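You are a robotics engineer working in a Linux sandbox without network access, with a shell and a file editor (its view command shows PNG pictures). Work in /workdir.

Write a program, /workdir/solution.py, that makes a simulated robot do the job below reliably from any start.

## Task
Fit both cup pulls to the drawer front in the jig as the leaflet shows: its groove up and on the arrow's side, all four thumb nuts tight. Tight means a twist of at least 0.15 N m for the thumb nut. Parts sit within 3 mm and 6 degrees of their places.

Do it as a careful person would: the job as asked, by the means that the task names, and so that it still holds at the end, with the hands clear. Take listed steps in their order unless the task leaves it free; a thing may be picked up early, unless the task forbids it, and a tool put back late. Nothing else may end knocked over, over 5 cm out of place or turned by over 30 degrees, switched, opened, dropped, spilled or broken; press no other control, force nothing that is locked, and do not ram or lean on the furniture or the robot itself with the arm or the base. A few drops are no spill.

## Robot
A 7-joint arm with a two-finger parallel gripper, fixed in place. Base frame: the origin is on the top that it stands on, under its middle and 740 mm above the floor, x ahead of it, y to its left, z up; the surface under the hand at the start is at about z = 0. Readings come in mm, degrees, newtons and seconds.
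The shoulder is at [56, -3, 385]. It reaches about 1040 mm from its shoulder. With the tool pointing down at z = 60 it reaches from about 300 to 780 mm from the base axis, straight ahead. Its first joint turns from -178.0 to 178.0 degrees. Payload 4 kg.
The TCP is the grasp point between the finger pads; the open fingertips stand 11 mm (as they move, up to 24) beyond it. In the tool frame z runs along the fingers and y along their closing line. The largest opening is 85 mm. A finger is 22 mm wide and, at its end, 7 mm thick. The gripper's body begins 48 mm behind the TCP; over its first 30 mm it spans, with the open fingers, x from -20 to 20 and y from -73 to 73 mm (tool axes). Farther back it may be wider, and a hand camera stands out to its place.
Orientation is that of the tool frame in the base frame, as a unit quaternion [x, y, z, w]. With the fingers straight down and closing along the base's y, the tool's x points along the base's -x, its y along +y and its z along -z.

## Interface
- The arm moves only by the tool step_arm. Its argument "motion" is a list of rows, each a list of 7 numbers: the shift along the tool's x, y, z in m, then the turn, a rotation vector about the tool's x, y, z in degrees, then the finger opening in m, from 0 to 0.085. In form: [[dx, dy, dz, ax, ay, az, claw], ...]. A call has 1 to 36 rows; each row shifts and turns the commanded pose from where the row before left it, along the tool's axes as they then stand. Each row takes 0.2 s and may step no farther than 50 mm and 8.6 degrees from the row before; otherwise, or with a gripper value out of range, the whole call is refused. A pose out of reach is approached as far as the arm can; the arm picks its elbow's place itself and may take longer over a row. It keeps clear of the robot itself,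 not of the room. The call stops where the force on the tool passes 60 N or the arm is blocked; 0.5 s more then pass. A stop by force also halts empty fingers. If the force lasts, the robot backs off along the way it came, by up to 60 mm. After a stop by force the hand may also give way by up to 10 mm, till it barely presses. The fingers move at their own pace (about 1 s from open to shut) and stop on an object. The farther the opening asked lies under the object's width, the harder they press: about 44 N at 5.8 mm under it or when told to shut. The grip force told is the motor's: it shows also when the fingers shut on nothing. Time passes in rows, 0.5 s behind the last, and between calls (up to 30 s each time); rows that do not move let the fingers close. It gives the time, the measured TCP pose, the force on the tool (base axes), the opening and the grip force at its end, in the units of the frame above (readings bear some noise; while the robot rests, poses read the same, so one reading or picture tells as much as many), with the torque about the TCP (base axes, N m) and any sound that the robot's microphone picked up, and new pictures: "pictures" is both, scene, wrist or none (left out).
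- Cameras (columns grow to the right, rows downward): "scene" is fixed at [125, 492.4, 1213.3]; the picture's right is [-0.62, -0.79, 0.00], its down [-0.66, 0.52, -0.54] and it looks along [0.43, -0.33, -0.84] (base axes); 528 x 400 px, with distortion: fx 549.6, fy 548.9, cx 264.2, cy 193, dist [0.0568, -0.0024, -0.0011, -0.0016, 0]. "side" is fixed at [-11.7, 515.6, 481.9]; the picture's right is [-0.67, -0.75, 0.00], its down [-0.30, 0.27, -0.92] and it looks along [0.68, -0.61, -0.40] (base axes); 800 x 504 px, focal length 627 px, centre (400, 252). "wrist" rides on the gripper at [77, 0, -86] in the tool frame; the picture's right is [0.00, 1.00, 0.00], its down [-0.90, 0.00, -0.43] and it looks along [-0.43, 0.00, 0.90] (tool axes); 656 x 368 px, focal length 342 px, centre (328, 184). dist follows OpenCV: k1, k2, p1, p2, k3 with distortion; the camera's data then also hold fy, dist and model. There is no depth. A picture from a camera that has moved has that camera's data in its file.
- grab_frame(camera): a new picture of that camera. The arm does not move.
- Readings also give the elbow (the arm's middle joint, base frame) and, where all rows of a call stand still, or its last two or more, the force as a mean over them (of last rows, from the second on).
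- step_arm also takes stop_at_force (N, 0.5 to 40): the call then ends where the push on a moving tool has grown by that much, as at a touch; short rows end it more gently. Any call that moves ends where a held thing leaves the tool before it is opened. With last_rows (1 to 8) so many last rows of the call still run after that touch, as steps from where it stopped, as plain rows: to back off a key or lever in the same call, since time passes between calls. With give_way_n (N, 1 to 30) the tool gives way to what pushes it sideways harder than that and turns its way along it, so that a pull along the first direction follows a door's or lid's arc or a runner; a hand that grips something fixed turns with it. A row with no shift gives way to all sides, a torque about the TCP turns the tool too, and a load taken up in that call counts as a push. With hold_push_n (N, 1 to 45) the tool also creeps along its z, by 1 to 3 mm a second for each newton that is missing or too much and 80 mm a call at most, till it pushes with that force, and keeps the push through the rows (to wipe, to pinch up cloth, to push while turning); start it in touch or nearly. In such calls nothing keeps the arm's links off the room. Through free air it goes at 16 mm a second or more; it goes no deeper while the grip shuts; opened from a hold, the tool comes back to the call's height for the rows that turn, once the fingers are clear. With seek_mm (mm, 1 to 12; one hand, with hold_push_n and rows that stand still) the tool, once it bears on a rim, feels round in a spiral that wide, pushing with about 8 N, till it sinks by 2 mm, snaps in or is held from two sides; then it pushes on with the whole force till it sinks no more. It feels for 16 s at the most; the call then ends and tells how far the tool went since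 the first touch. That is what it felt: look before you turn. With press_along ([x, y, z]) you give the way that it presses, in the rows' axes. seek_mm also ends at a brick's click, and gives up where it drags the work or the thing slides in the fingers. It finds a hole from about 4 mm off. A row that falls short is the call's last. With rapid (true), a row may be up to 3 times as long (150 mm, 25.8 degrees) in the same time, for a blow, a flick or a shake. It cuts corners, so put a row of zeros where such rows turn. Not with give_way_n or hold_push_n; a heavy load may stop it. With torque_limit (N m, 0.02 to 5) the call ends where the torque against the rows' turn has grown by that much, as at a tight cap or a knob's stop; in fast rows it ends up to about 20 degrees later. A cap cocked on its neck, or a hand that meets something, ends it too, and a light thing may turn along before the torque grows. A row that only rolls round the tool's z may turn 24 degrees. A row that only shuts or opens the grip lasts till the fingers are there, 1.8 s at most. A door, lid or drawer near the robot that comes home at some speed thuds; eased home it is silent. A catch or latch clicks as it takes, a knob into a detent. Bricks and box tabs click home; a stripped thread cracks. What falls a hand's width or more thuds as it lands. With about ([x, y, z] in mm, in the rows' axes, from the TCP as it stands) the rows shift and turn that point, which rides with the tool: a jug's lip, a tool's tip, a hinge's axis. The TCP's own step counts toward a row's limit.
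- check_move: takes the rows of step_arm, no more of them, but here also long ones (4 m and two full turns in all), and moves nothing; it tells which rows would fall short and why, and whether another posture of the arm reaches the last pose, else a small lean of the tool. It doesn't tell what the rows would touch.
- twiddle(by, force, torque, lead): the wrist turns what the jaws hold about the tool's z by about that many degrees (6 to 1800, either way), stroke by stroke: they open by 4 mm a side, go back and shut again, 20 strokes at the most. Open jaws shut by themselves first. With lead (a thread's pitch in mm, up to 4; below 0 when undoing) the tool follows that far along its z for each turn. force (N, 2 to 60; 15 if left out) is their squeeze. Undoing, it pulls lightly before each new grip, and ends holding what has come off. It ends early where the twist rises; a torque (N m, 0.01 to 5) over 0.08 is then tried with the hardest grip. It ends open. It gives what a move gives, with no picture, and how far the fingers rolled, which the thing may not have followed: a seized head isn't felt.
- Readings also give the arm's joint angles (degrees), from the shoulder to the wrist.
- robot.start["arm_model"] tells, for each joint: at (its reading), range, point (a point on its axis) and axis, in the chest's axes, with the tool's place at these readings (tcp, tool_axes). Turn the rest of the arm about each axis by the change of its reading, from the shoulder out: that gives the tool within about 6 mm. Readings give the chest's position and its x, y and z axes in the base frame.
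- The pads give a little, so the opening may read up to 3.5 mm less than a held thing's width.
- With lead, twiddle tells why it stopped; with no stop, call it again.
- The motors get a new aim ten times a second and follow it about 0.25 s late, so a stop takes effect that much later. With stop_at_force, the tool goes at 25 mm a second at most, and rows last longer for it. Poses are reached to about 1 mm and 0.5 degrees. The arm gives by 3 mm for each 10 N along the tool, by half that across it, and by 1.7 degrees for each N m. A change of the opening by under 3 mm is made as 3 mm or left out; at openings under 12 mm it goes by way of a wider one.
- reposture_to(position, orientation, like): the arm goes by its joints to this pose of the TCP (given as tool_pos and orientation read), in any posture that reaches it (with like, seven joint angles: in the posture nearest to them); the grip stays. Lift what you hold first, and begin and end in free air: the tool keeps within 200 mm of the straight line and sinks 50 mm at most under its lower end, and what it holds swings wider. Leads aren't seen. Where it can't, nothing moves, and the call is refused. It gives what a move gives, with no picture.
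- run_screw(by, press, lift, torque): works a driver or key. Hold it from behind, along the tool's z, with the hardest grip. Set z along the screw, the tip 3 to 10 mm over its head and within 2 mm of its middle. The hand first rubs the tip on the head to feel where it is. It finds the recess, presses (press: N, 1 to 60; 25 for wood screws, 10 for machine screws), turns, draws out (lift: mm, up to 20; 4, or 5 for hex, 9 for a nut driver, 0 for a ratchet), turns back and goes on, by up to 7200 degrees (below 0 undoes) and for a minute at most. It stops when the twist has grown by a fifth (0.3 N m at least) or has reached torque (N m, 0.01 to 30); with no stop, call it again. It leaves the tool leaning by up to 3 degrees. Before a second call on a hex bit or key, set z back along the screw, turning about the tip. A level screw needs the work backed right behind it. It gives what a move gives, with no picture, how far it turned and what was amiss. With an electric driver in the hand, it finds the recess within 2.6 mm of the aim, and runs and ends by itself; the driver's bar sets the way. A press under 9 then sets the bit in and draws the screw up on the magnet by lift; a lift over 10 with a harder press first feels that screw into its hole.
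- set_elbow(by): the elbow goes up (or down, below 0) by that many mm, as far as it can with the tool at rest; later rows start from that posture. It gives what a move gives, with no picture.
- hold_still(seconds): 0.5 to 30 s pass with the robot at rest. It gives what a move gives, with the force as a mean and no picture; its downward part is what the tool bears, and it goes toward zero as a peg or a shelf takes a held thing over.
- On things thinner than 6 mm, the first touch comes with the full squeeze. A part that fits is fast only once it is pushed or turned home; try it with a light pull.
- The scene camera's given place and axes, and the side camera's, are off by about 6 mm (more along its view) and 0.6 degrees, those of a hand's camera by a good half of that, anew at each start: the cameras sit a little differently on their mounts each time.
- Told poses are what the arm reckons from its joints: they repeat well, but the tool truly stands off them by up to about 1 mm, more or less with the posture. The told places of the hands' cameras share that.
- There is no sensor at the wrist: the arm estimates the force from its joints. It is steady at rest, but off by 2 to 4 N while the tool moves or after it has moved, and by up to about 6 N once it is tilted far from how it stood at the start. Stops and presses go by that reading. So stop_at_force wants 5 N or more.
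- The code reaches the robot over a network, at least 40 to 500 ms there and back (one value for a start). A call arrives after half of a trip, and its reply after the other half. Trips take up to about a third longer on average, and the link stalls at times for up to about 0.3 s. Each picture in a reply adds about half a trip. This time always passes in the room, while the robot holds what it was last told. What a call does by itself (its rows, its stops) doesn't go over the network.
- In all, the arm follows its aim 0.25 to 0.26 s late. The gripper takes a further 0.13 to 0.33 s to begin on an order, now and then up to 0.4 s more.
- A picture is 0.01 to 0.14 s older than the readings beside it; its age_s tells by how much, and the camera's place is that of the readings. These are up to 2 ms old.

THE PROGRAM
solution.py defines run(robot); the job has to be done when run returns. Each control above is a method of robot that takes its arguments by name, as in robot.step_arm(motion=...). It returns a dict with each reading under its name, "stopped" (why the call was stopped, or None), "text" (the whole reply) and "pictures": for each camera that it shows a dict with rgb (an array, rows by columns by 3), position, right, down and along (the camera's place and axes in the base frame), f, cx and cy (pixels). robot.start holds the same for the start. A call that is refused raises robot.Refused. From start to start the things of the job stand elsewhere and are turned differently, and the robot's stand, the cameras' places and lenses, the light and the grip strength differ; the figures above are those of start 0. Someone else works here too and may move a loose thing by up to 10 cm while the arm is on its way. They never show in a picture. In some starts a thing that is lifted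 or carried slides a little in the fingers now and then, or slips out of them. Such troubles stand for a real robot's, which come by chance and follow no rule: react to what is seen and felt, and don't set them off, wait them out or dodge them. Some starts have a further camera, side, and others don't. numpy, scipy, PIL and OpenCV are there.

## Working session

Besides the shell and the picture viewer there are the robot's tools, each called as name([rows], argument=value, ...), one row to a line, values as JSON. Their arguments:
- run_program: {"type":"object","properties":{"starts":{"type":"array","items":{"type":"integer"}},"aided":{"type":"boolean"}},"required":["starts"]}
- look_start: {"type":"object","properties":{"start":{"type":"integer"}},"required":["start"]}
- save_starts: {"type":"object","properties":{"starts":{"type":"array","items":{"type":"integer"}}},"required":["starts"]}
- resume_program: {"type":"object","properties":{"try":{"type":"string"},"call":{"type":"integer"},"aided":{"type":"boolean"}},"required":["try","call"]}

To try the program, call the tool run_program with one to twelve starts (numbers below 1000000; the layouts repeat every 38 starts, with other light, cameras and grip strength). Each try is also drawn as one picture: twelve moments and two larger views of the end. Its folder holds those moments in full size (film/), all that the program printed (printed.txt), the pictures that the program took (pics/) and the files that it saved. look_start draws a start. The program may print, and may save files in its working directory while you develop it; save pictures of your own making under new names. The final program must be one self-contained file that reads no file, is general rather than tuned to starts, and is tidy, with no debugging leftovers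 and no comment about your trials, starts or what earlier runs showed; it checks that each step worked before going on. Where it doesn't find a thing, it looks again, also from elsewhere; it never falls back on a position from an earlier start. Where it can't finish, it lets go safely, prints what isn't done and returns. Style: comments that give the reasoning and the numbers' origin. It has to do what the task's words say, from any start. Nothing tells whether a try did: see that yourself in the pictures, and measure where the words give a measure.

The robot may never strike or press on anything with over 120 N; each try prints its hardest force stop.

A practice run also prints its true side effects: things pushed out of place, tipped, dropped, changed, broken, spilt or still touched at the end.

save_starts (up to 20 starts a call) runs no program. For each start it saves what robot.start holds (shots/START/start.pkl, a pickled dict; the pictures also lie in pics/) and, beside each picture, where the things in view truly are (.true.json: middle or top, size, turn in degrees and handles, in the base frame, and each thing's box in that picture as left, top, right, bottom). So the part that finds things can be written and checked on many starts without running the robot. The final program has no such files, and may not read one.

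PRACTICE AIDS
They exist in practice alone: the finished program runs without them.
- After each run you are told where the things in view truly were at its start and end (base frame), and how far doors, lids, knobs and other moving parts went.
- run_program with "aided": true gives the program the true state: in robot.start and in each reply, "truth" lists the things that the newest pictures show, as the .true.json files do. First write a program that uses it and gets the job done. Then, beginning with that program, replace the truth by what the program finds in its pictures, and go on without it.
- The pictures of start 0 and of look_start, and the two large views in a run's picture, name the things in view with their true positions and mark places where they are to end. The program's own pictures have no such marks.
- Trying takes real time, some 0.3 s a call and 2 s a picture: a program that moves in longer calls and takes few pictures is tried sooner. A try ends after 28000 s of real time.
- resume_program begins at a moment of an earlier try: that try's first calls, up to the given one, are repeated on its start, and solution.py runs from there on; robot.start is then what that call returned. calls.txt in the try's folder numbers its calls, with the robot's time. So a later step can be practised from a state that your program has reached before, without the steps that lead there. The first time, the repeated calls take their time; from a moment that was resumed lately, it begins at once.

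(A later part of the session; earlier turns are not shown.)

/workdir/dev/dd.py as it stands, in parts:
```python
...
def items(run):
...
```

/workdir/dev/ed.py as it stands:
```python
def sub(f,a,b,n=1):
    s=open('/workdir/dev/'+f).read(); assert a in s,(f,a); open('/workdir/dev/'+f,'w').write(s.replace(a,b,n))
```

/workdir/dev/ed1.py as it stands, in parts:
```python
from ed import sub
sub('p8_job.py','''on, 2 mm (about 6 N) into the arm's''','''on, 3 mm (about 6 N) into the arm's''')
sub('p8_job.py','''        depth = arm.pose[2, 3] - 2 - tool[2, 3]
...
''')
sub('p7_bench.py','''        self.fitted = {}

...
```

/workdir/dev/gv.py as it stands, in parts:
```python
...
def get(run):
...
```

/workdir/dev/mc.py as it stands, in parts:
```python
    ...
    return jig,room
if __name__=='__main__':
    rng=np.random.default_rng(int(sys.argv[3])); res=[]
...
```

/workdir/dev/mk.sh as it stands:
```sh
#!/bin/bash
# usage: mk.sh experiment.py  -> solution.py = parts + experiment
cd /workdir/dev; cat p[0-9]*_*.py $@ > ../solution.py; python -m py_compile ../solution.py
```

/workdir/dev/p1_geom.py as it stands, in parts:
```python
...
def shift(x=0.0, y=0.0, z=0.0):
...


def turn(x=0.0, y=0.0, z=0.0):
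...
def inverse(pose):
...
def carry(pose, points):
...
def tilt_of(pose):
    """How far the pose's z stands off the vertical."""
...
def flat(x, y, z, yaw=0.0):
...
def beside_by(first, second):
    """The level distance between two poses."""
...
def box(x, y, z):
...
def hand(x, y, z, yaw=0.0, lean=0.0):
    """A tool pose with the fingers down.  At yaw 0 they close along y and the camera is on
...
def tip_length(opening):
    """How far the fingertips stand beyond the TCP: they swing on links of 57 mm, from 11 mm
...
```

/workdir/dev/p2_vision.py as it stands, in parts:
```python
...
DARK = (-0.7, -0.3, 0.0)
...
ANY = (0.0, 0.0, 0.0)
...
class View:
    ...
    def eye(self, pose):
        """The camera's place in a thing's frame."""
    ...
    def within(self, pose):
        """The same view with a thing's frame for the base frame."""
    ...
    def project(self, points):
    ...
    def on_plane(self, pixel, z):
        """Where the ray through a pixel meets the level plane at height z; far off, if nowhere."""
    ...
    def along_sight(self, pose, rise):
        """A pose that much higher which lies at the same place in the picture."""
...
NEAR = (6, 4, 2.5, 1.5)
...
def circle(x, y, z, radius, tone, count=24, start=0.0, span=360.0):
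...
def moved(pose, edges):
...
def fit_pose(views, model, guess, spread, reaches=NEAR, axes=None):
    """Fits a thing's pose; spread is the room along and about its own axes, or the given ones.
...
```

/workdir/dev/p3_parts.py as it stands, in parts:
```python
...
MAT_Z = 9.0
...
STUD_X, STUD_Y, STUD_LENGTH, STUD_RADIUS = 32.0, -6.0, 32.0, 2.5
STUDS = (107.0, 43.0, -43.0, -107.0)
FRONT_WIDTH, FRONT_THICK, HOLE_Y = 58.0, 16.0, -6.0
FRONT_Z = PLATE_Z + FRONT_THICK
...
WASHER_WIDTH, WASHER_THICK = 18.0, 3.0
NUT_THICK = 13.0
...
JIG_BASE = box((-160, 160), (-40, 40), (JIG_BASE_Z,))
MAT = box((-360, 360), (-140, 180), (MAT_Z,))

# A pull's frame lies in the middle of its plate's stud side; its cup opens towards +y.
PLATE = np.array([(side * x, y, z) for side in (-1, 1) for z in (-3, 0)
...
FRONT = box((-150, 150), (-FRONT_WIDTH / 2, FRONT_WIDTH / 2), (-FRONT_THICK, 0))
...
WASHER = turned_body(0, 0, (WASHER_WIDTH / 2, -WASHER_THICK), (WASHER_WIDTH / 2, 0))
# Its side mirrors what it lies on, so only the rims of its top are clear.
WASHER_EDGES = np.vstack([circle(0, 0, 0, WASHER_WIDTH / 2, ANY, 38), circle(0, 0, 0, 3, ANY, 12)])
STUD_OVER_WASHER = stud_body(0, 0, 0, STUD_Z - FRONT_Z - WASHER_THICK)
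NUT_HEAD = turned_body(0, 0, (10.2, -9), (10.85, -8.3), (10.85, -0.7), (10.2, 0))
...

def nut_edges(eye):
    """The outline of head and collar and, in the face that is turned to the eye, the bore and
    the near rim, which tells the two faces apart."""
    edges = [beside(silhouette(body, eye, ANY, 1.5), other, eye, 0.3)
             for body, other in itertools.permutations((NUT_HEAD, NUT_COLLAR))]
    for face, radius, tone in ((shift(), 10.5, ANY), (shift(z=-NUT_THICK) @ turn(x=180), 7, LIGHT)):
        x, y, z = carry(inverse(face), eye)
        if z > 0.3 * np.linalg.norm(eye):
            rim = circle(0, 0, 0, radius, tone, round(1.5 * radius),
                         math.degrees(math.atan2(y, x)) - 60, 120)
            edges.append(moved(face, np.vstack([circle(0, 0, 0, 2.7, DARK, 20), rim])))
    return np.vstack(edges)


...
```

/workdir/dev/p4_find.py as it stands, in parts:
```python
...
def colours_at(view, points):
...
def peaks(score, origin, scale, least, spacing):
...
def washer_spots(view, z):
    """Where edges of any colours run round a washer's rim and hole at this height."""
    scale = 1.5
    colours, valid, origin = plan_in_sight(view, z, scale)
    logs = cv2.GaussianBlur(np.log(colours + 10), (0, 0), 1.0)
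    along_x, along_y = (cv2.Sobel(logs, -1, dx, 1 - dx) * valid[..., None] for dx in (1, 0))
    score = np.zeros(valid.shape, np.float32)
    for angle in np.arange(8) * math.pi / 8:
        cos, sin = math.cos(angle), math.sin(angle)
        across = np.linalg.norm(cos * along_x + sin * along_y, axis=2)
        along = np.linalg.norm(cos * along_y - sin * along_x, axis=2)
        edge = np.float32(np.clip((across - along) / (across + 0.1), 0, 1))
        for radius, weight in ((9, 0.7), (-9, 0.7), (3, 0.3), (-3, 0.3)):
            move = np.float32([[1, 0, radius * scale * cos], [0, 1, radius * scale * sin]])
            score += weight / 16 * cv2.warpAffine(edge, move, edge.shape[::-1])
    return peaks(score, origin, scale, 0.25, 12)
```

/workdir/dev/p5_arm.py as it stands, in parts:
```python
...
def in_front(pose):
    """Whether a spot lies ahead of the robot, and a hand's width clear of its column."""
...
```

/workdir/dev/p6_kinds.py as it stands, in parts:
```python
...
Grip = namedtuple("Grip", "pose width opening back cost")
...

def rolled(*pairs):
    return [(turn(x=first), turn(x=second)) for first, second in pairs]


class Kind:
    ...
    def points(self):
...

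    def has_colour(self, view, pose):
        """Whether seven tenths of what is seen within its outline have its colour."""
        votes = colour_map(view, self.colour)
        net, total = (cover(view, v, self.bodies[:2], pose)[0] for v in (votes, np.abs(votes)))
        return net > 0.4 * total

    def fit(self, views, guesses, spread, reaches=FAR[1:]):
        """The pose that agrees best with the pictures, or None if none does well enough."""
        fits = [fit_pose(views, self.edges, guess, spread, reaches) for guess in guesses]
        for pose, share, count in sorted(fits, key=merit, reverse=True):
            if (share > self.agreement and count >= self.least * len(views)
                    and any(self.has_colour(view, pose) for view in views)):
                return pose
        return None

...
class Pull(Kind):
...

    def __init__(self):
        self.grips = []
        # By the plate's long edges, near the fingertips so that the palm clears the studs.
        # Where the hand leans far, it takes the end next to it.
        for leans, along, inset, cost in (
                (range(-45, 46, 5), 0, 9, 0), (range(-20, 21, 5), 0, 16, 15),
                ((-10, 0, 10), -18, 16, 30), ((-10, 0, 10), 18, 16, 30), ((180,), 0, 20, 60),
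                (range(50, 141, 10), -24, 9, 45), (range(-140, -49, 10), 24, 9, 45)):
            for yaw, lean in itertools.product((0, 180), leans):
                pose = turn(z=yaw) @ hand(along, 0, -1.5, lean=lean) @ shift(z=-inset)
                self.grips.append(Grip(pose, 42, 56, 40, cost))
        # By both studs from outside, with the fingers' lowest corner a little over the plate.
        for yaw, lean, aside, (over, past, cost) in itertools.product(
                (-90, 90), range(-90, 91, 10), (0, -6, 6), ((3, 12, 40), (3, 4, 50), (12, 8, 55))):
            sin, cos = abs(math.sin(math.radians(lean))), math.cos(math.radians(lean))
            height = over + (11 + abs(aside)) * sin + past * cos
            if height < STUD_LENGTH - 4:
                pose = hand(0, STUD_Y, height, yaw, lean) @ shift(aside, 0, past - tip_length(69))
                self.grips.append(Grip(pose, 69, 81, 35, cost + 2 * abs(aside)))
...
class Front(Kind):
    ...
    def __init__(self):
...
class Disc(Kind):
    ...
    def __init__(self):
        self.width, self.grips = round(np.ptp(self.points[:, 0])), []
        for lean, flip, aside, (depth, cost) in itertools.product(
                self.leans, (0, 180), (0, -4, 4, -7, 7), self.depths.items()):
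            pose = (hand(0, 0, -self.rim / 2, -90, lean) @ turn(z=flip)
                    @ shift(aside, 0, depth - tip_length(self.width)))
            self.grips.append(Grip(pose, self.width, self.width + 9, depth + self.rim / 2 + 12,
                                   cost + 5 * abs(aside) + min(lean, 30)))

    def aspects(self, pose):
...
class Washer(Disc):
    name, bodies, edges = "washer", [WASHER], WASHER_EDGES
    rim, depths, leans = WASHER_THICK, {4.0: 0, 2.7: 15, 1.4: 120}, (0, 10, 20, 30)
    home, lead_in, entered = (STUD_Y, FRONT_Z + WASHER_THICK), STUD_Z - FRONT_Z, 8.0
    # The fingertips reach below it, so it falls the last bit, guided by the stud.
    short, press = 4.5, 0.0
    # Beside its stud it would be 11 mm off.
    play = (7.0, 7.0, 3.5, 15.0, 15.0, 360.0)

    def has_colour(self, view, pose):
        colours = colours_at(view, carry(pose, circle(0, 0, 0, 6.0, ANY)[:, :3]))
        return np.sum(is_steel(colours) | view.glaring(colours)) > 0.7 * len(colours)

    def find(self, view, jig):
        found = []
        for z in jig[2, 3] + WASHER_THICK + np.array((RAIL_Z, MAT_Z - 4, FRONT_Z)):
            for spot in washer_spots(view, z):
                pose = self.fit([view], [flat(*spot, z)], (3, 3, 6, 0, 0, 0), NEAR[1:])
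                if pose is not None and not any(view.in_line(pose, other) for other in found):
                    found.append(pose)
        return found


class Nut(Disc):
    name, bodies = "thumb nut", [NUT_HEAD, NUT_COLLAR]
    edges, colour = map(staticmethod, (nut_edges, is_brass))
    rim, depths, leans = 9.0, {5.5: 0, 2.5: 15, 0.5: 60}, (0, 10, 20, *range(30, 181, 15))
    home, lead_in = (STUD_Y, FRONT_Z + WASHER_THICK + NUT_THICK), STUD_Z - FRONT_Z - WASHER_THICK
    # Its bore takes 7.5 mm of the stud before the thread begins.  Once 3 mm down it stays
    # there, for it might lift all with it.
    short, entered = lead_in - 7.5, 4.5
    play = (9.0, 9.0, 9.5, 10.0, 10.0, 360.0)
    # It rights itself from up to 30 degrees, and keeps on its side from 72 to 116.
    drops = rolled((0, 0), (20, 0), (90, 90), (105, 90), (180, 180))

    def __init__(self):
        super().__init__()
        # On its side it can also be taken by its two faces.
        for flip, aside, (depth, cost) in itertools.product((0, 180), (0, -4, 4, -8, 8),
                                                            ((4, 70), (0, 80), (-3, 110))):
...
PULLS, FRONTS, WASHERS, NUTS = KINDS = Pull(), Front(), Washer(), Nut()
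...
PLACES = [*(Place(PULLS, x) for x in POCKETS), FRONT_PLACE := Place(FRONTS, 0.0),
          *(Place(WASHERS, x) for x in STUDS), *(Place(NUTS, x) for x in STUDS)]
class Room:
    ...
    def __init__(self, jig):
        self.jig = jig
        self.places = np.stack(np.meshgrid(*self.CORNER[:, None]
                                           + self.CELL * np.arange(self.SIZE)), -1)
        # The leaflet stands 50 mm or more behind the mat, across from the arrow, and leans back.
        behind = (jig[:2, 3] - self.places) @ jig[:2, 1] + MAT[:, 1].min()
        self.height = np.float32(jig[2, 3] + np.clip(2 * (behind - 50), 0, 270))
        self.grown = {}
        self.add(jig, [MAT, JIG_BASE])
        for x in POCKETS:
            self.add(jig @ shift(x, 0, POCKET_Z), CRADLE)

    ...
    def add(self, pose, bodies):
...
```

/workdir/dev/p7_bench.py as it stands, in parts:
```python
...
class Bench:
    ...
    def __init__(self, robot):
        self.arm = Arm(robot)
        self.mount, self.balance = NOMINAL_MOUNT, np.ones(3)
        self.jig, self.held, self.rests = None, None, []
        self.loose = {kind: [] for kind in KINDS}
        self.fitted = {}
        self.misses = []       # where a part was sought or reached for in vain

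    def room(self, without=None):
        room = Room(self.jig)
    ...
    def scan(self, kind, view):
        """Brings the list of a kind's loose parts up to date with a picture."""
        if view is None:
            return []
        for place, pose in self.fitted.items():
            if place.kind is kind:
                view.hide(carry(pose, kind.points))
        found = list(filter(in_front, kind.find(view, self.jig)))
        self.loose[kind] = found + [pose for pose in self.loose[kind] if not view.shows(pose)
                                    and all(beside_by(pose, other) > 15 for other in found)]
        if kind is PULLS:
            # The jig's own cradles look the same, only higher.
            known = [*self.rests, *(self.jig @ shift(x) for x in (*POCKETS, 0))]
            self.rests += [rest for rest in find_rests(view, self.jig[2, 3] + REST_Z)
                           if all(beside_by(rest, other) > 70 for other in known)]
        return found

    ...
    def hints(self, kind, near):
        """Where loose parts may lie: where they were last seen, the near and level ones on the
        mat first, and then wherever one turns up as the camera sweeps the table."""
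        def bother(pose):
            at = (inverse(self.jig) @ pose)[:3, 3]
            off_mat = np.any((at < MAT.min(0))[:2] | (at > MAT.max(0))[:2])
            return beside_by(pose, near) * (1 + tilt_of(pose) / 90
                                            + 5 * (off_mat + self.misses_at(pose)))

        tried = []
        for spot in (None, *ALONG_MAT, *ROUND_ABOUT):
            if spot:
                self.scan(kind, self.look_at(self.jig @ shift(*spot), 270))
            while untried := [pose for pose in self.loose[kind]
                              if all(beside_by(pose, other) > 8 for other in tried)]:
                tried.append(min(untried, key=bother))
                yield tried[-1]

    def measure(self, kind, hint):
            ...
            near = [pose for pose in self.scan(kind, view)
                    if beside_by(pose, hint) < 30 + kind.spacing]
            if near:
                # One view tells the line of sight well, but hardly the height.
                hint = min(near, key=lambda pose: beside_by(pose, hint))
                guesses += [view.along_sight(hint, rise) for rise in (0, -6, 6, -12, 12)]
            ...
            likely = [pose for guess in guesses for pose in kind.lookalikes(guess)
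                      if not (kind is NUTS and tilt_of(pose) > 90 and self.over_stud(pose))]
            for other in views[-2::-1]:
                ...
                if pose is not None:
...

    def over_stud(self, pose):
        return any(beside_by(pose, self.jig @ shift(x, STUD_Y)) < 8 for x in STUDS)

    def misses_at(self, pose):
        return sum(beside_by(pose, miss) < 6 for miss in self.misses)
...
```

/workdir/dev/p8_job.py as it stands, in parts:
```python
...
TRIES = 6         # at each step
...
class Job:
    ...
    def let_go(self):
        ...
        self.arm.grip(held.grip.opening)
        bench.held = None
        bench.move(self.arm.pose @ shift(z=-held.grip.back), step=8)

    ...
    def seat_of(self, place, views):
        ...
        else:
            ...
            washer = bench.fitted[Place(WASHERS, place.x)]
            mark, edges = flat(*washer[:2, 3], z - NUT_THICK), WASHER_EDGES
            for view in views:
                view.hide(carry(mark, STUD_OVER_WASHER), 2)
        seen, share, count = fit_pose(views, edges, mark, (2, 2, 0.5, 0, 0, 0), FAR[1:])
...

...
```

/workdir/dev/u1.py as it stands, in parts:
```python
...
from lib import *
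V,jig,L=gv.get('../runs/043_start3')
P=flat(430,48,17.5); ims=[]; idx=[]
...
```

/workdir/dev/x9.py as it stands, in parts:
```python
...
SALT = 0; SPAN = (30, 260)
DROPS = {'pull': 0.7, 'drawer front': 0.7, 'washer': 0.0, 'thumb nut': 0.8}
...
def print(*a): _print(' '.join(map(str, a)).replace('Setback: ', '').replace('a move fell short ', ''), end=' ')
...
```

```bash
cd /workdir/dev; cat lib.py | head -4; cat > /tmp/e.py <<'EOF'
from ed import sub
sub('p6_kinds.py','''        # The leaflet stands 50 mm or more behind the mat, across from the arrow, and leans back.
        behind = (jig[:2, 3] - self.places) @ jig[:2, 1] + MAT[:, 1].min()
        self.height = np.float32(jig[2, 3] + np.clip(2 * (behind - 50), 0, 270))
''','''        # The leaflet leans back, and behind it is the wall; one slope stands for both.
        behind = (jig[:2, 3] - self.places) @ jig[:2, 1] + LEAFLET_Y
        self.height = np.float32(jig[2, 3] + np.maximum(2 * behind, 0))
''')
sub('p3_parts.py','''MAT = box((-360, 360), (-140, 180), (MAT_Z,))
''','''MAT = box((-360, 360), (-140, 180), (MAT_Z,))
LEAFLET_Y = -190.0             # its foot comes no nearer
''')
sub('p7_bench.py','''        found = list(filter(in_front, kind.find(view, self.jig)))
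''','''        # The leaflet's drawings and letters may pass for parts.
        found = [pose for pose in kind.find(view, self.jig)
                 if in_front(pose) and (inverse(self.jig) @ pose)[1, 3] > LEAFLET_Y]
''')
EOF
PYTHONPATH=.:$PYTHONPATH python /tmp/e.py
cat > x14.py <<'EOF'

DROPS.update({'pull': 0.0, 'drawer front': 0.0, 'washer': 1.0}); SPAN = (20, 330); TRIES = 2; SALT = 2
def _steps(self):
    for place in PLACES[:7]:
        if place not in self.bench.fitted: yield self.fit_part, place
Job.steps_left = _steps
EOF
cat > u2.py <<'EOF'
import gv,time,sys
from lib import *
def edges(eye):
    if abs(eye[2])>0.5*np.linalg.norm(eye): return WASHER_EDGES
    start=math.degrees(math.atan2(eye[1],eye[0]))-70
    rims=[circle(0,0,z,9,ANY,16,start,140) for z in (0,-3)]
    if abs(eye[2])>0.2*np.linalg.norm(eye): rims.append(circle(0,0,-3*(eye[2]<0),3,ANY,12))
    return np.vstack(rims)
def gleams(view,n=8):
    blue=view.smooth[...,2]
    top=cv2.morphologyEx(blue,cv2.MORPH_TOPHAT,np.ones((13,13),np.uint8))*view.free
    return list(itertools.islice(peaks(np.float32(cv2.GaussianBlur(top,(0,0),1.5)),np.zeros(2),1,25,14),n))
def F(q): return '(%.1f %.1f %.1f|%.0f t%.0f)' % (*q[:3, 3], math.degrees(math.atan2(q[1,2],q[0,2]))%180,tilt_of(q))
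def find(view,jig):
    out=[]
    for px in gleams(view):
        fits=[fit_pose([view],edges,flat(*view.on_plane(px,z+8)[:2],z,yaw)@turn(x=90)@shift(z=1.5),(3,1,3,5,10,0),NEAR[1:]) for z in jig[2,3]+9+np.array((MAT_Z,FRONT_Z)) for yaw in range(0,180,15)]
        out.append(max(fits,key=merit))
    return out
if __name__=='__main__':
  for run,P,idx in (('043_start3',(430,48,17.5),[106,107,108,109,122,191,192,194,195,196,197,198,205,209,210,211,212,215,216,218,229,230,231,232]),('043_start5',(693.5,-54,79.5),[112,113,114,115,116,117,118])):
    V,jig,L=gv.get('../runs/'+run)
    for i in idx:
        if not L[i][2].get('pictures'): continue
        v=V(i); t=time.time(); o=find(v,jig); px=v.project(np.array(P))
        tp=[(F(p),round(s,2),c) for p,s,c in o if np.linalg.norm(v.project(p[:3,3])-px)<12]
        fp=sorted([(round(s,2),c,F(p)) for p,s,c in o if np.linalg.norm(v.project(p[:3,3])-px)>=12 and c>=20],reverse=True)[:2]
        print(i,len(o),'%.1fs'%(time.time()-t),tp,'FP',fp)
EOF
./mk.sh; python u2.py
```

```text
import glob,sys
_src=''.join(open(f).read() for f in sorted(glob.glob('/workdir/dev/p[0-9]*_*.py')))
exec(compile(_src,'parts','exec'))
from PIL import Image
106 8 0.4s [('(430.4 46.5 18.1|96 t90)', np.float64(0.61), np.int64(27))] FP []
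107 8 0.4s [('(433.9 47.5 18.1|105 t89)', np.float64(0.5), np.int64(22))] FP []
108 8 0.4s [('(430.2 46.8 18.2|103 t92)', np.float64(0.77), np.int64(34))] FP [(np.float64(0.46), np.int64(23), '(318.7 -14.2 17.9|9 t91)')]
109 8 0.4s [('(430.1 46.8 18.1|97 t90)', np.float64(0.84), np.int64(37))] FP []
122 8 0.4s [('(429.8 46.5 18.1|98 t91)', np.float64(0.84), np.int64(37))] FP []
191 8 0.4s [] FP [(np.float64(0.48), np.int64(21), '(466.8 47.3 18.2|68 t90)')]
192 8 0.4s [('(431.9 47.4 18.1|100 t91)', np.float64(0.73), np.int64(32))] FP [(np.float64(0.75), np.int64(24), '(444.0 48.7 18.1|179 t88)'), (np.float64(0.53), np.int64(20), '(331.1 -150.5 79.4|3 t91)')]
194 8 0.4s [('(430.2 46.4 18.1|95 t90)', np.float64(0.8), np.int64(35))] FP [(np.float64(0.84), np.int64(27), '(457.2 -242.7 18.1|162 t89)'), (np.float64(0.61), np.int64(27), '(488.5 94.5 18.1|35 t91)')]
195 8 0.4s [('(430.3 46.4 18.1|95 t90)', np.float64(0.82), np.int64(36))] FP [(np.float64(0.5), np.int64(22), '(497.1 86.9 18.1|154 t87)')]
196 8 0.4s [('(430.1 47.0 18.2|96 t90)', np.float64(0.91), np.int64(40))] FP [(np.float64(0.79), np.int64(23), '(355.9 160.4 79.7|161 t93)')]
197 8 0.4s [('(430.2 46.3 18.2|101 t91)', np.float64(0.64), np.int64(28))] FP [(np.float64(0.91), np.int64(21), '(455.1 -267.1 18.1|169 t90)'), (np.float64(0.61), np.int64(27), '(490.6 86.6 18.2|36 t91)')]
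198 6 0.3s [('(430.3 47.0 18.2|97 t90)', np.float64(0.77), np.int64(34))] FP []
205 8 0.4s [] FP [(np.float64(0.7), np.int64(31), '(494.4 0.3 18.0|15 t90)')]
209 8 0.4s [('(429.8 46.2 18.1|98 t90)', np.float64(0.89), np.int64(39))] FP []
210 8 0.4s [('(429.7 46.9 18.1|95 t90)', np.float64(0.82), np.int64(36))] FP [(np.float64(0.72), np.int64(23), '(442.5 71.3 18.1|12 t89)'), (np.float64(0.66), np.int64(21), '(443.8 80.0 18.1|0 t90)')]
211 8 0.5s [('(429.9 46.3 18.1|97 t91)', np.float64(0.77), np.int64(34))] FP [(np.float64(0.66), np.int64(21), '(506.2 89.1 18.1|1 t90)'), (np.float64(0.48), np.int64(21), '(365.5 -258.4 18.1|106 t87)')]
212 8 0.4s [('(429.9 46.8 18.1|96 t90)', np.float64(0.84), np.int64(37))] FP [(np.float64(0.66), np.int64(21), '(443.6 50.9 18.1|180 t91)')]
215 8 0.4s [] FP [(np.float64(0.62), np.int64(20), '(465.7 42.1 18.2|103 t90)')]
216 8 0.4s [('(429.2 47.1 18.1|95 t90)', np.float64(0.64), np.int64(28))] FP []
218 8 0.4s [('(430.1 46.3 18.1|95 t90)', np.float64(0.73), np.int64(32))] FP [(np.float64(0.68), np.int64(30), '(282.4 -287.2 18.2|164 t91)'), (np.float64(0.52), np.int64(26), '(326.2 -248.6 79.8|169 t89)')]
229 8 0.4s [('(430.2 46.6 18.1|96 t90)', np.float64(0.75), np.int64(33))] FP []
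230 6 0.3s [('(430.2 46.9 18.1|96 t90)', np.float64(0.98), np.int64(43))] FP [(np.float64(0.46), np.int64(23), '(360.4 179.6 18.1|140 t88)')]
231 8 0.4s [('(430.1 46.3 18.2|97 t90)', np.float64(0.64), np.int64(28))] FP [(np.float64(0.66), np.int64(21), '(479.1 20.9 18.1|89 t91)'), (np.float64(0.48), np.int64(21), '(427.1 -241.5 18.2|134 t90)')]
232 8 0.4s [('(429.9 46.9 18.1|96 t90)', np.float64(0.91), np.int64(40))] FP [(np.float64(0.5), np.int64(22), '(424.0 50.3 18.1|78 t90)')]
113 8 0.4s [] FP [(np.float64(0.72), np.int64(23), '(524.9 -47.4 18.0|85 t90)')]
114 8 0.4s [] FP [(np.float64(0.88), np.int64(21), '(632.4 -339.0 18.1|153 t88)'), (np.float64(0.78), np.int64(25), '(665.1 -51.8 18.1|80 t90)')]
115 8 0.4s [('(697.1 -52.6 79.5|117 t89)', np.float64(0.48), np.int64(21))] FP [(np.float64(0.8), np.int64(35), '(548.0 -14.3 18.1|41 t89)'), (np.float64(0.45), np.int64(20), '(761.8 -13.7 18.1|152 t89)')]
116 8 0.4s [] FP [(np.float64(0.69), np.int64(22), '(668.0 -71.2 18.0|128 t90)'), (np.float64(0.62), np.int64(20), '(704.1 -51.4 79.6|127 t90)')]
117 8 0.4s [('(696.8 -56.3 79.5|123 t90)', np.float64(0.88), np.int64(28))] FP [(np.float64(0.71), np.int64(24), '(797.8 -396.6 18.0|19 t89)'), (np.float64(0.69), np.int64(22), '(724.7 -21.4 18.0|115 t90)')]
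118 8 0.4s [] FP [(np.float64(0.93), np.int64(41), '(698.6 -55.4 79.5|120 t90)'), (np.float64(0.61), np.int64(27), '(702.5 -53.6 79.6|105 t91)')]
```

```bash
cd /workdir/dev; cat > /tmp/e.py <<'EOF'
from ed import sub
sub('p3_parts.py','''# Its side mirrors what it lies on, so only the rims of its top are clear.
WASHER_EDGES = np.vstack([circle(0, 0, 0, WASHER_WIDTH / 2, ANY, 38), circle(0, 0, 0, 3, ANY, 12)])
STUD_OVER''','''STUD_OVER''')
sub('p3_parts.py','''def nut_edges(eye):''','''def steepness(eye):
    """The sine of the eye's height over the plane of a frame's x and y."""
    return abs(eye[2]) / np.linalg.norm(eye)


def near_rim(eye, z, radius, tone, span):
    """The part of a circle that is turned to the eye."""
    middle = math.degrees(math.atan2(eye[1], eye[0]))
    return circle(0, 0, z, radius, tone, round(radius * span / 80), middle - span / 2, span)


def washer_edges(eye):
    """What of it stands upright mirrors the ground.  So only the rims of a face are clear when
    it lies, and only the upper side and the bore when it stands on its edge."""
    face, radius = -WASHER_THICK * (eye[2] < 0), WASHER_WIDTH / 2
    edges = [circle(0, 0, face, 3, ANY, 12)] if steepness(eye) > 0.2 else []
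    if steepness(eye) > 0.6:
        return np.vstack([circle(0, 0, face, radius, ANY, 38), *edges])
    return np.vstack([*(near_rim(eye, z, radius, ANY, 140) for z in (0, -WASHER_THICK)), *edges])


def nut_edges(eye):''')
sub('p3_parts.py','''        x, y, z = carry(inverse(face), eye)
        if z > 0.3 * np.linalg.norm(eye):
            rim = circle(0, 0, 0, radius, tone, round(1.5 * radius),
                         math.degrees(math.atan2(y, x)) - 60, 120)
            edges.append(moved(face, np.vstack([circle(0, 0, 0, 2.7, DARK, 20), rim])))
''','''        over = carry(inverse(face), eye)
        if over[2] > 0.3 * np.linalg.norm(eye):
            rim = near_rim(over, 0, radius, tone, 120)
            edges.append(moved(face, np.vstack([circle(0, 0, 0, 2.7, DARK, 20), rim])))
''')
sub('p4_find.py','''    return peaks(score, origin, scale, 0.25, 12)
''','''    return peaks(score, origin, scale, 0.25, 12)


def gleams(view):
    """The pixels of the brightest small spots in blue, in which wood and brass are dark."""
    spots = cv2.morphologyEx(view.smooth[..., 2], cv2.MORPH_TOPHAT, np.ones((13, 13), np.uint8))
    spots = cv2.GaussianBlur(spots * view.free, (0, 0), 1.5)
    return itertools.islice(peaks(spots, np.zeros(2), 1, 25, 14), 12)
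''')
sub('p6_kinds.py','''    def has_colour(self, view, pose):
        """Whether seven''','''    def find_dropped(self, view, jig):
        """Parts in stances that only a fall brings about, and that other things may mimic."""
        return []

    def has_colour(self, view, pose):
        """Whether seven''')
sub('p6_kinds.py','''        self.width, self.grips = round(np.ptp(self.points[:, 0])), []
        for lean, flip, aside, (depth, cost) in itertools.product(
                self.leans, (0, 180), (0, -4, 4, -7, 7), self.depths.items()):
            pose = (hand(0, 0, -self.rim / 2, -90, lean) @ turn(z=flip)
                    @ shift(aside, 0, depth - tip_length(self.width)))
            self.grips.append(Grip(pose, self.width, self.width + 9, depth + self.rim / 2 + 12,
                                   cost + 5 * abs(aside) + min(lean, 30)))
''','''        width, _, thick = (round(size) for size in np.ptp(self.points, axis=0))
        self.grips = []
        for lean, flip, aside, (depth, cost) in itertools.product(
                (0, 10, 20, *range(30, 181, 15)), (0, 180), (0, -4, 4, -7, 7), self.depths.items()):
            pose = (hand(0, 0, -self.rim / 2, -90, lean) @ turn(z=flip)
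                    @ shift(aside, 0, depth - tip_length(width)))
            self.grips.append(Grip(pose, width, width + 9, depth + self.rim / 2 + 12,
                                   cost + 5 * abs(aside) + min(lean, 30)))
        # On its side it can also be taken by its two faces.
        for flip, aside, (depth, cost) in itertools.product((0, 180), (0, -4, 4, -8, 8),
                                                            ((4, 70), (0, 80), (-3, 110))):
            pose = (shift(z=-thick / 2) @ turn(x=90) @ turn(z=flip)
                    @ shift(aside, 0, depth - tip_length(thick)))
            self.grips.append(Grip(pose, thick, thick + 9, depth + 22, cost + 5 * abs(aside)))
''')
sub('p6_kinds.py','''    name, bodies, edges = "washer", [WASHER], WASHER_EDGES
    rim, depths, leans = WASHER_THICK, {4.0: 0, 2.7: 15, 1.4: 120}, (0, 10, 20, 30)
''','''    name, bodies, edges = "washer", [WASHER], staticmethod(washer_edges)
    rim, depths = WASHER_THICK, {4.0: 0, 2.7: 15, 1.4: 120}
''')
sub('p6_kinds.py','''    play = (7.0, 7.0, 3.5, 15.0, 15.0, 360.0)

    def has_colour(self, view, pose):
        colours = colours_at(view, carry(pose, circle(0, 0, 0, 6.0, ANY)[:, :3]))
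''','''    play = (7.0, 7.0, 3.5, 15.0, 15.0, 360.0)
    # It keeps on its edge only within 10 degrees of upright.
    drops = rolled((0, 0), (30, 0), (60, 0))

    def has_colour(self, view, pose):
        eye = view.eye(pose)
        bare = (circle(0, 0, 0, 6.0, ANY) if steepness(eye) > 0.6
                else near_rim(eye, -WASHER_THICK / 2, WASHER_WIDTH / 2, ANY, 90))
        colours = colours_at(view, carry(pose, bare[:, :3]))
''')
sub('p6_kinds.py','''                    found.append(pose)
        return found


class Nut''','''                    found.append(pose)
        return found

    def find_dropped(self, view, jig):
        """On its edge, by the gleam on its top: on the front if it is in line with that, else on
        the mat.  Studs gleam too."""
        above, found = view.within(jig), []
        for pixel in gleams(view):
            x, y, top = above.on_plane(pixel, FRONT_Z + WASHER_WIDTH - 1)
            if abs(x) > FRONT[:, 0].max() or abs(y) > FRONT_WIDTH / 2:
                x, y, top = above.on_plane(pixel, MAT_Z + WASHER_WIDTH - 1)
            stances = [jig @ flat(x, y, top + 1 - WASHER_WIDTH / 2, yaw) @ turn(x=90)
                       @ shift(z=WASHER_THICK / 2) for yaw in range(0, 180, 15)]
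            pose = self.fit([view], stances, (3, 1, 3, 5, 10, 0), NEAR[1:])
            if pose is not None and not over_stud(pose, jig, 4):
                found.append(pose)
        return found


class Nut''')
sub('p6_kinds.py','''    rim, depths, leans = 9.0, {5.5: 0, 2.5: 15, 0.5: 60}, (0, 10, 20, *range(30, 181, 15))
''','''    rim, depths = 9.0, {5.5: 0, 2.5: 15, 0.5: 60}
''')
sub('p6_kinds.py','''    def __init__(self):
        super().__init__()
        # On its side it can also be taken by its two faces.
        for flip, aside, (depth, cost) in itertools.product((0, 180), (0, -4, 4, -8, 8),
                                                            ((4, 70), (0, 80), (-3, 110))):
            pose = (shift(z=-NUT_THICK / 2) @ turn(x=90) @ turn(z=flip)
                    @ shift(aside, 0, depth - tip_length(NUT_THICK)))
            self.grips.append(Grip(pose, NUT_THICK, NUT_THICK + 9, depth + 22,
                                   cost + 5 * abs(aside)))

''','')
sub('p6_kinds.py','''def rolled(*pairs):''','''def over_stud(pose, jig, within):
    return any(beside_by(pose, jig @ shift(x, STUD_Y)) < within for x in STUDS)


def rolled(*pairs):''')
sub('p7_bench.py','''    def over_stud(self, pose):
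        return any(beside_by(pose, self.jig @ shift(x, STUD_Y)) < 8 for x in STUDS)

''','')
sub('p7_bench.py','''tilt_of(pose) > 90 and self.over_stud(pose))]''','''tilt_of(pose) > 90 and over_stud(pose, self.jig, 8))]''')
sub('p7_bench.py','''        # The leaflet's drawings and letters may pass for parts.
        found = [pose for pose in kind.find(view, self.jig)
                 if in_front(pose) and (inverse(self.jig) @ pose)[1, 3] > LEAFLET_Y]
''','''        found = kind.find(view, self.jig)
        if kind in self.dropped:
            found += kind.find_dropped(view, self.jig)
        # The leaflet's drawings and letters may pass for parts.
        found = [pose for pose in found
                 if in_front(pose) and (inverse(self.jig) @ pose)[1, 3] > LEAFLET_Y]
''')
sub('p7_bench.py','''        self.misses = []       # where a part was sought or reached for in vain
''','''        self.misses = []       # where a part was sought or reached for in vain
        self.dropped = set()   # the kinds of which one has gone astray
''')
sub('p7_bench.py','''            if spot:
                self.scan(''','''            if spot:
                self.dropped.add(kind)
                self.scan(''')
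sub('p8_job.py','''            bench.held = None
        elif held:''','''            bench.dropped.add(held.kind)
            bench.held = None
        elif held:''')
sub('p8_job.py','z - NUT_THICK), WASHER_EDGES','z - NUT_THICK), washer_edges')
EOF
PYTHONPATH=.:$PYTHONPATH python /tmp/e.py; grep -n "WASHER_EDGES\|\.width" p*_*.py | grep -v "grip\.width\|arm\.width"; ./mk.sh; cat > u3.py <<'EOF'
import gv,time,sys
from lib import *
def F(q): return '(%.1f %.1f %.1f|%.0f t%.0f)' % (*q[:3, 3], math.degrees(math.atan2(q[1,2],q[0,2]))%180,tilt_of(q))
for run,P,idx in (('043_start3',(430,48,17.5),[106,107,108,109,122,191,192,194,195,196,197,198,205,209,210,211,212,215,216,218,229,230,231,232]),('043_start5',(698,-55,79.5),[112,113,114,115,116,117,118])):
    V,jig,L=gv.get('../runs/'+run); last=None
    for i in idx:
        if not L[i][2].get('pictures'): continue
        v=V(i); t=time.time(); o=WASHERS.find_dropped(v,jig); px=v.project(np.array(P))
        tp=[p for p in o if np.linalg.norm(v.project(p[:3,3])-px)<12]
        fp=[p for p in o if np.linalg.norm(v.project(p[:3,3])-px)>=12]
        pair=[WASHERS.fit([last,v],[v.along_sight(p,r) for r in (0,-6,6,-12,12)],(3,3,4,5,5,3)) if last else None for p in tp+fp]
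        print(i,'%.1fs'%(time.time()-t),[F(p) for p in tp],'FP',[F(p) for p in fp],'pair',[p is not None and F(p) for p in pair]); last=v
EOF
python u3.py
```

```text
p5_arm.py:92:        self.width = reply["grip_width"]
p5_arm.py:104:            self.claw = min(self.width, OPEN)
p5_arm.py:165:        return self.width
106 0.3s ['(430.7 46.7 18.1|98 t91)'] FP [] pair [False]
107 0.3s [] FP [] pair []
108 0.4s ['(430.2 46.8 18.1|103 t92)'] FP [] pair ['(430.3 46.8 17.8|98 t90)']
109 0.4s ['(430.1 46.7 18.1|97 t90)'] FP ['(444.0 75.0 18.1|0 t89)'] pair ['(430.1 46.7 17.9|97 t90)', False]
122 0.4s ['(430.2 46.5 18.1|96 t91)'] FP [] pair ['(430.0 46.6 17.8|97 t90)']
191 0.3s [] FP [] pair []
192 0.4s ['(431.9 47.4 18.1|100 t91)'] FP ['(444.0 48.6 18.1|179 t88)', '(444.0 39.2 18.1|180 t88)'] pair [False, False, False]
194 0.4s ['(430.2 46.4 18.1|95 t90)'] FP [] pair ['(429.9 46.8 17.4|96 t91)']
195 0.4s ['(430.3 46.4 18.1|94 t90)'] FP ['(443.9 42.5 18.1|2 t91)'] pair ['(430.3 46.3 18.4|96 t90)', False]
196 0.3s ['(430.1 47.0 18.2|96 t90)'] FP [] pair ['(429.9 46.7 17.4|96 t90)']
197 0.4s ['(430.2 46.3 18.2|101 t91)'] FP [] pair ['(430.1 46.6 17.1|97 t90)']
198 0.2s [] FP [] pair []
205 0.3s [] FP [] pair []
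209 0.4s ['(429.8 46.2 18.1|98 t90)'] FP [] pair ['(429.9 46.5 17.3|97 t90)']
210 0.5s ['(429.7 46.9 18.1|95 t90)'] FP ['(442.5 71.3 18.1|12 t89)', '(443.8 79.8 18.1|0 t90)', '(443.7 56.8 18.1|180 t91)', '(443.8 64.4 18.1|1 t90)'] pair ['(429.8 46.6 17.2|96 t90)', '(441.6 69.0 17.9|6 t88)', '(443.9 81.3 28.8|180 t90)', '(443.2 54.0 13.8|178 t93)', '(443.7 66.7 30.0|180 t91)']
211 0.4s ['(429.9 46.4 18.1|97 t91)'] FP [] pair ['(429.8 46.6 17.3|96 t91)']
212 0.3s ['(429.9 46.8 18.1|96 t90)'] FP ['(443.6 50.9 18.1|180 t91)'] pair ['(429.9 46.6 17.4|96 t90)', '(443.2 47.8 12.8|179 t93)']
215 0.3s [] FP [] pair []
216 0.4s ['(430.7 47.4 18.1|99 t91)'] FP ['(443.7 40.9 18.1|179 t89)', '(443.8 51.3 18.1|178 t88)'] pair [False, False, False]
218 0.4s ['(430.1 46.3 18.1|95 t90)'] FP ['(282.4 -287.2 18.2|164 t91)'] pair ['(429.6 46.9 16.8|96 t91)', False]
229 0.4s ['(429.9 46.6 18.1|98 t90)'] FP [] pair ['(428.9 47.5 15.1|98 t90)']
230 0.2s ['(430.2 46.9 18.1|96 t90)'] FP [] pair ['(430.1 46.7 17.7|96 t90)']
231 0.4s ['(430.1 46.3 18.2|97 t90)'] FP ['(479.1 20.9 18.1|89 t91)'] pair ['(430.0 46.6 17.3|96 t90)', False]
232 0.3s ['(429.9 46.9 18.1|96 t90)'] FP [] pair ['(429.9 46.6 17.3|96 t90)']
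113 0.3s [] FP [] pair []
114 0.3s [] FP ['(632.4 -338.9 18.1|153 t88)'] pair [False]
115 0.4s ['(698.2 -55.4 79.5|120 t90)'] FP ['(613.3 -46.3 79.5|70 t91)'] pair ['(698.5 -55.8 80.4|121 t90)', False]
116 0.4s ['(699.0 -54.9 79.6|122 t90)'] FP [] pair ['(698.3 -55.4 79.5|120 t90)']
117 0.4s ['(696.8 -56.3 79.5|123 t90)'] FP [] pair ['(698.7 -55.0 78.9|121 t91)']
118 0.4s ['(698.6 -55.4 79.5|120 t90)'] FP [] pair ['(698.6 -55.4 79.4|120 t90)']
```

```bash
cd /workdir/dev; cat > /tmp/e.py <<'EOF'
from ed import sub
import re
s=open('p6_kinds.py').read()
a=s.index('        """On its edge, by the gleam'); b=s.index('class Nut(Disc)')
s=s[:a]+'''        """On its edge, by the gleam on its top.  The studs and the jig's base gleam as well."""
        found = []
        for pixel, floor in itertools.product(gleams(view), (MAT_Z, FRONT_Z)):
            top = view.on_plane(pixel, jig[2, 3] + floor + WASHER_WIDTH)
            stances = [flat(*top, yaw) @ turn(x=90) @ shift(0, -WASHER_WIDTH / 2, WASHER_THICK / 2)
                       for yaw in range(0, 180, 15)]
            pose = self.fit([view], stances, (3, 1, 3, 5, 10, 0), NEAR[1:])
            if (pose is not None and lies_over(pose, jig, JIG_BASE) == (floor == FRONT_Z)
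                    and not over_stud(pose, jig, 4)):
                found.append(pose)
        return found


'''+s[b:]
open('p6_kinds.py','w').write(s)
sub('p6_kinds.py','''def over_stud(pose''','''def lies_over(pose, jig, slab):
    at = (inverse(jig) @ pose)[:3, 3]
    return np.all(((at > slab.min(0)) & (at < slab.max(0)))[:2])


def over_stud(pose''')
sub('p7_bench.py','''            at = (inverse(self.jig) @ pose)[:3, 3]
            off_mat = np.any((at < MAT.min(0))[:2] | (at > MAT.max(0))[:2])
''','''            off_mat = not lies_over(pose, self.jig, MAT)
''')
EOF
PYTHONPATH=.:$PYTHONPATH python /tmp/e.py; ./mk.sh; python u3.py; ./mk.sh x9.py x14.py xl.py
```

```text
106 0.6s ['(430.5 46.5 18.2|95 t90)'] FP [] pair [False]
107 0.5s [] FP [] pair []
108 0.6s ['(430.4 46.8 18.2|101 t91)'] FP [] pair ['(430.3 46.8 17.8|97 t90)']
109 0.6s ['(429.9 46.7 18.1|96 t90)'] FP ['(442.0 82.1 79.6|180 t89)'] pair ['(430.1 46.7 17.9|97 t90)', False]
122 0.6s ['(429.8 46.5 18.1|98 t91)'] FP [] pair ['(430.0 46.6 17.8|97 t90)']
191 0.6s [] FP [] pair []
192 0.6s ['(431.8 47.4 18.1|100 t91)'] FP [] pair [False]
194 0.6s ['(430.2 46.4 18.2|96 t90)'] FP [] pair ['(429.9 46.8 17.4|96 t91)']
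195 0.6s ['(430.5 46.4 18.2|94 t90)'] FP [] pair ['(429.4 47.5 15.5|95 t90)']
196 0.4s ['(430.1 47.0 18.2|96 t90)'] FP [] pair ['(429.9 46.7 17.4|96 t90)']
197 0.6s ['(430.2 46.3 18.2|101 t91)'] FP [] pair ['(430.1 46.6 17.2|97 t91)']
198 0.3s ['(430.4 47.1 18.2|97 t90)'] FP [] pair ['(426.7 42.6 6.4|97 t92)']
205 0.6s [] FP ['(494.5 0.2 18.1|13 t89)'] pair [False]
209 0.6s ['(429.8 46.2 18.1|98 t90)'] FP [] pair ['(429.9 46.5 17.3|97 t90)']
210 0.6s ['(429.9 46.9 18.1|97 t90)'] FP ['(443.6 75.6 79.6|8 t90)', '(444.3 65.4 79.6|0 t91)'] pair ['(429.8 46.6 17.2|96 t90)', False, False]
211 0.6s ['(429.9 46.3 18.1|97 t90)'] FP [] pair ['(429.8 46.6 17.3|96 t91)']
212 0.5s ['(429.9 46.8 18.1|96 t90)'] FP ['(444.3 71.6 79.6|0 t90)'] pair ['(429.9 46.6 17.4|96 t90)', False]
215 0.6s [] FP [] pair []
216 0.6s ['(430.7 47.4 18.1|99 t91)'] FP [] pair [False]
218 0.6s ['(429.8 46.3 18.1|98 t91)'] FP ['(282.6 -286.9 18.4|164 t91)'] pair ['(429.5 46.9 16.9|96 t91)', False]
229 0.6s ['(430.1 46.6 18.2|98 t90)'] FP [] pair ['(428.9 47.5 15.2|98 t90)']
230 0.3s ['(430.2 46.9 18.2|96 t90)'] FP [] pair ['(430.1 46.7 17.7|96 t90)']
231 0.6s ['(430.3 46.3 18.2|95 t90)'] FP [] pair ['(430.0 46.6 17.3|96 t90)']
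232 0.6s ['(429.9 46.9 18.1|96 t90)'] FP ['(446.3 77.9 79.6|0 t92)'] pair ['(429.9 46.6 17.3|96 t90)', False]
113 0.6s [] FP [] pair []
114 0.6s [] FP ['(762.3 -46.1 79.5|102 t89)', '(632.2 -336.8 18.0|143 t89)'] pair [False, False]
115 0.6s ['(698.3 -55.4 79.6|120 t90)'] FP [] pair ['(698.4 -55.7 80.1|121 t90)']
116 0.6s ['(698.6 -55.1 79.7|120 t90)'] FP [] pair ['(698.3 -55.4 79.5|120 t90)']
117 0.6s ['(696.7 -56.6 79.6|122 t89)'] FP ['(811.5 -21.6 18.0|106 t89)'] pair ['(698.6 -55.2 79.1|121 t90)', False]
118 0.6s ['(698.6 -55.4 79.5|120 t90)'] FP [] pair ['(698.6 -55.4 79.5|120 t90)']
```

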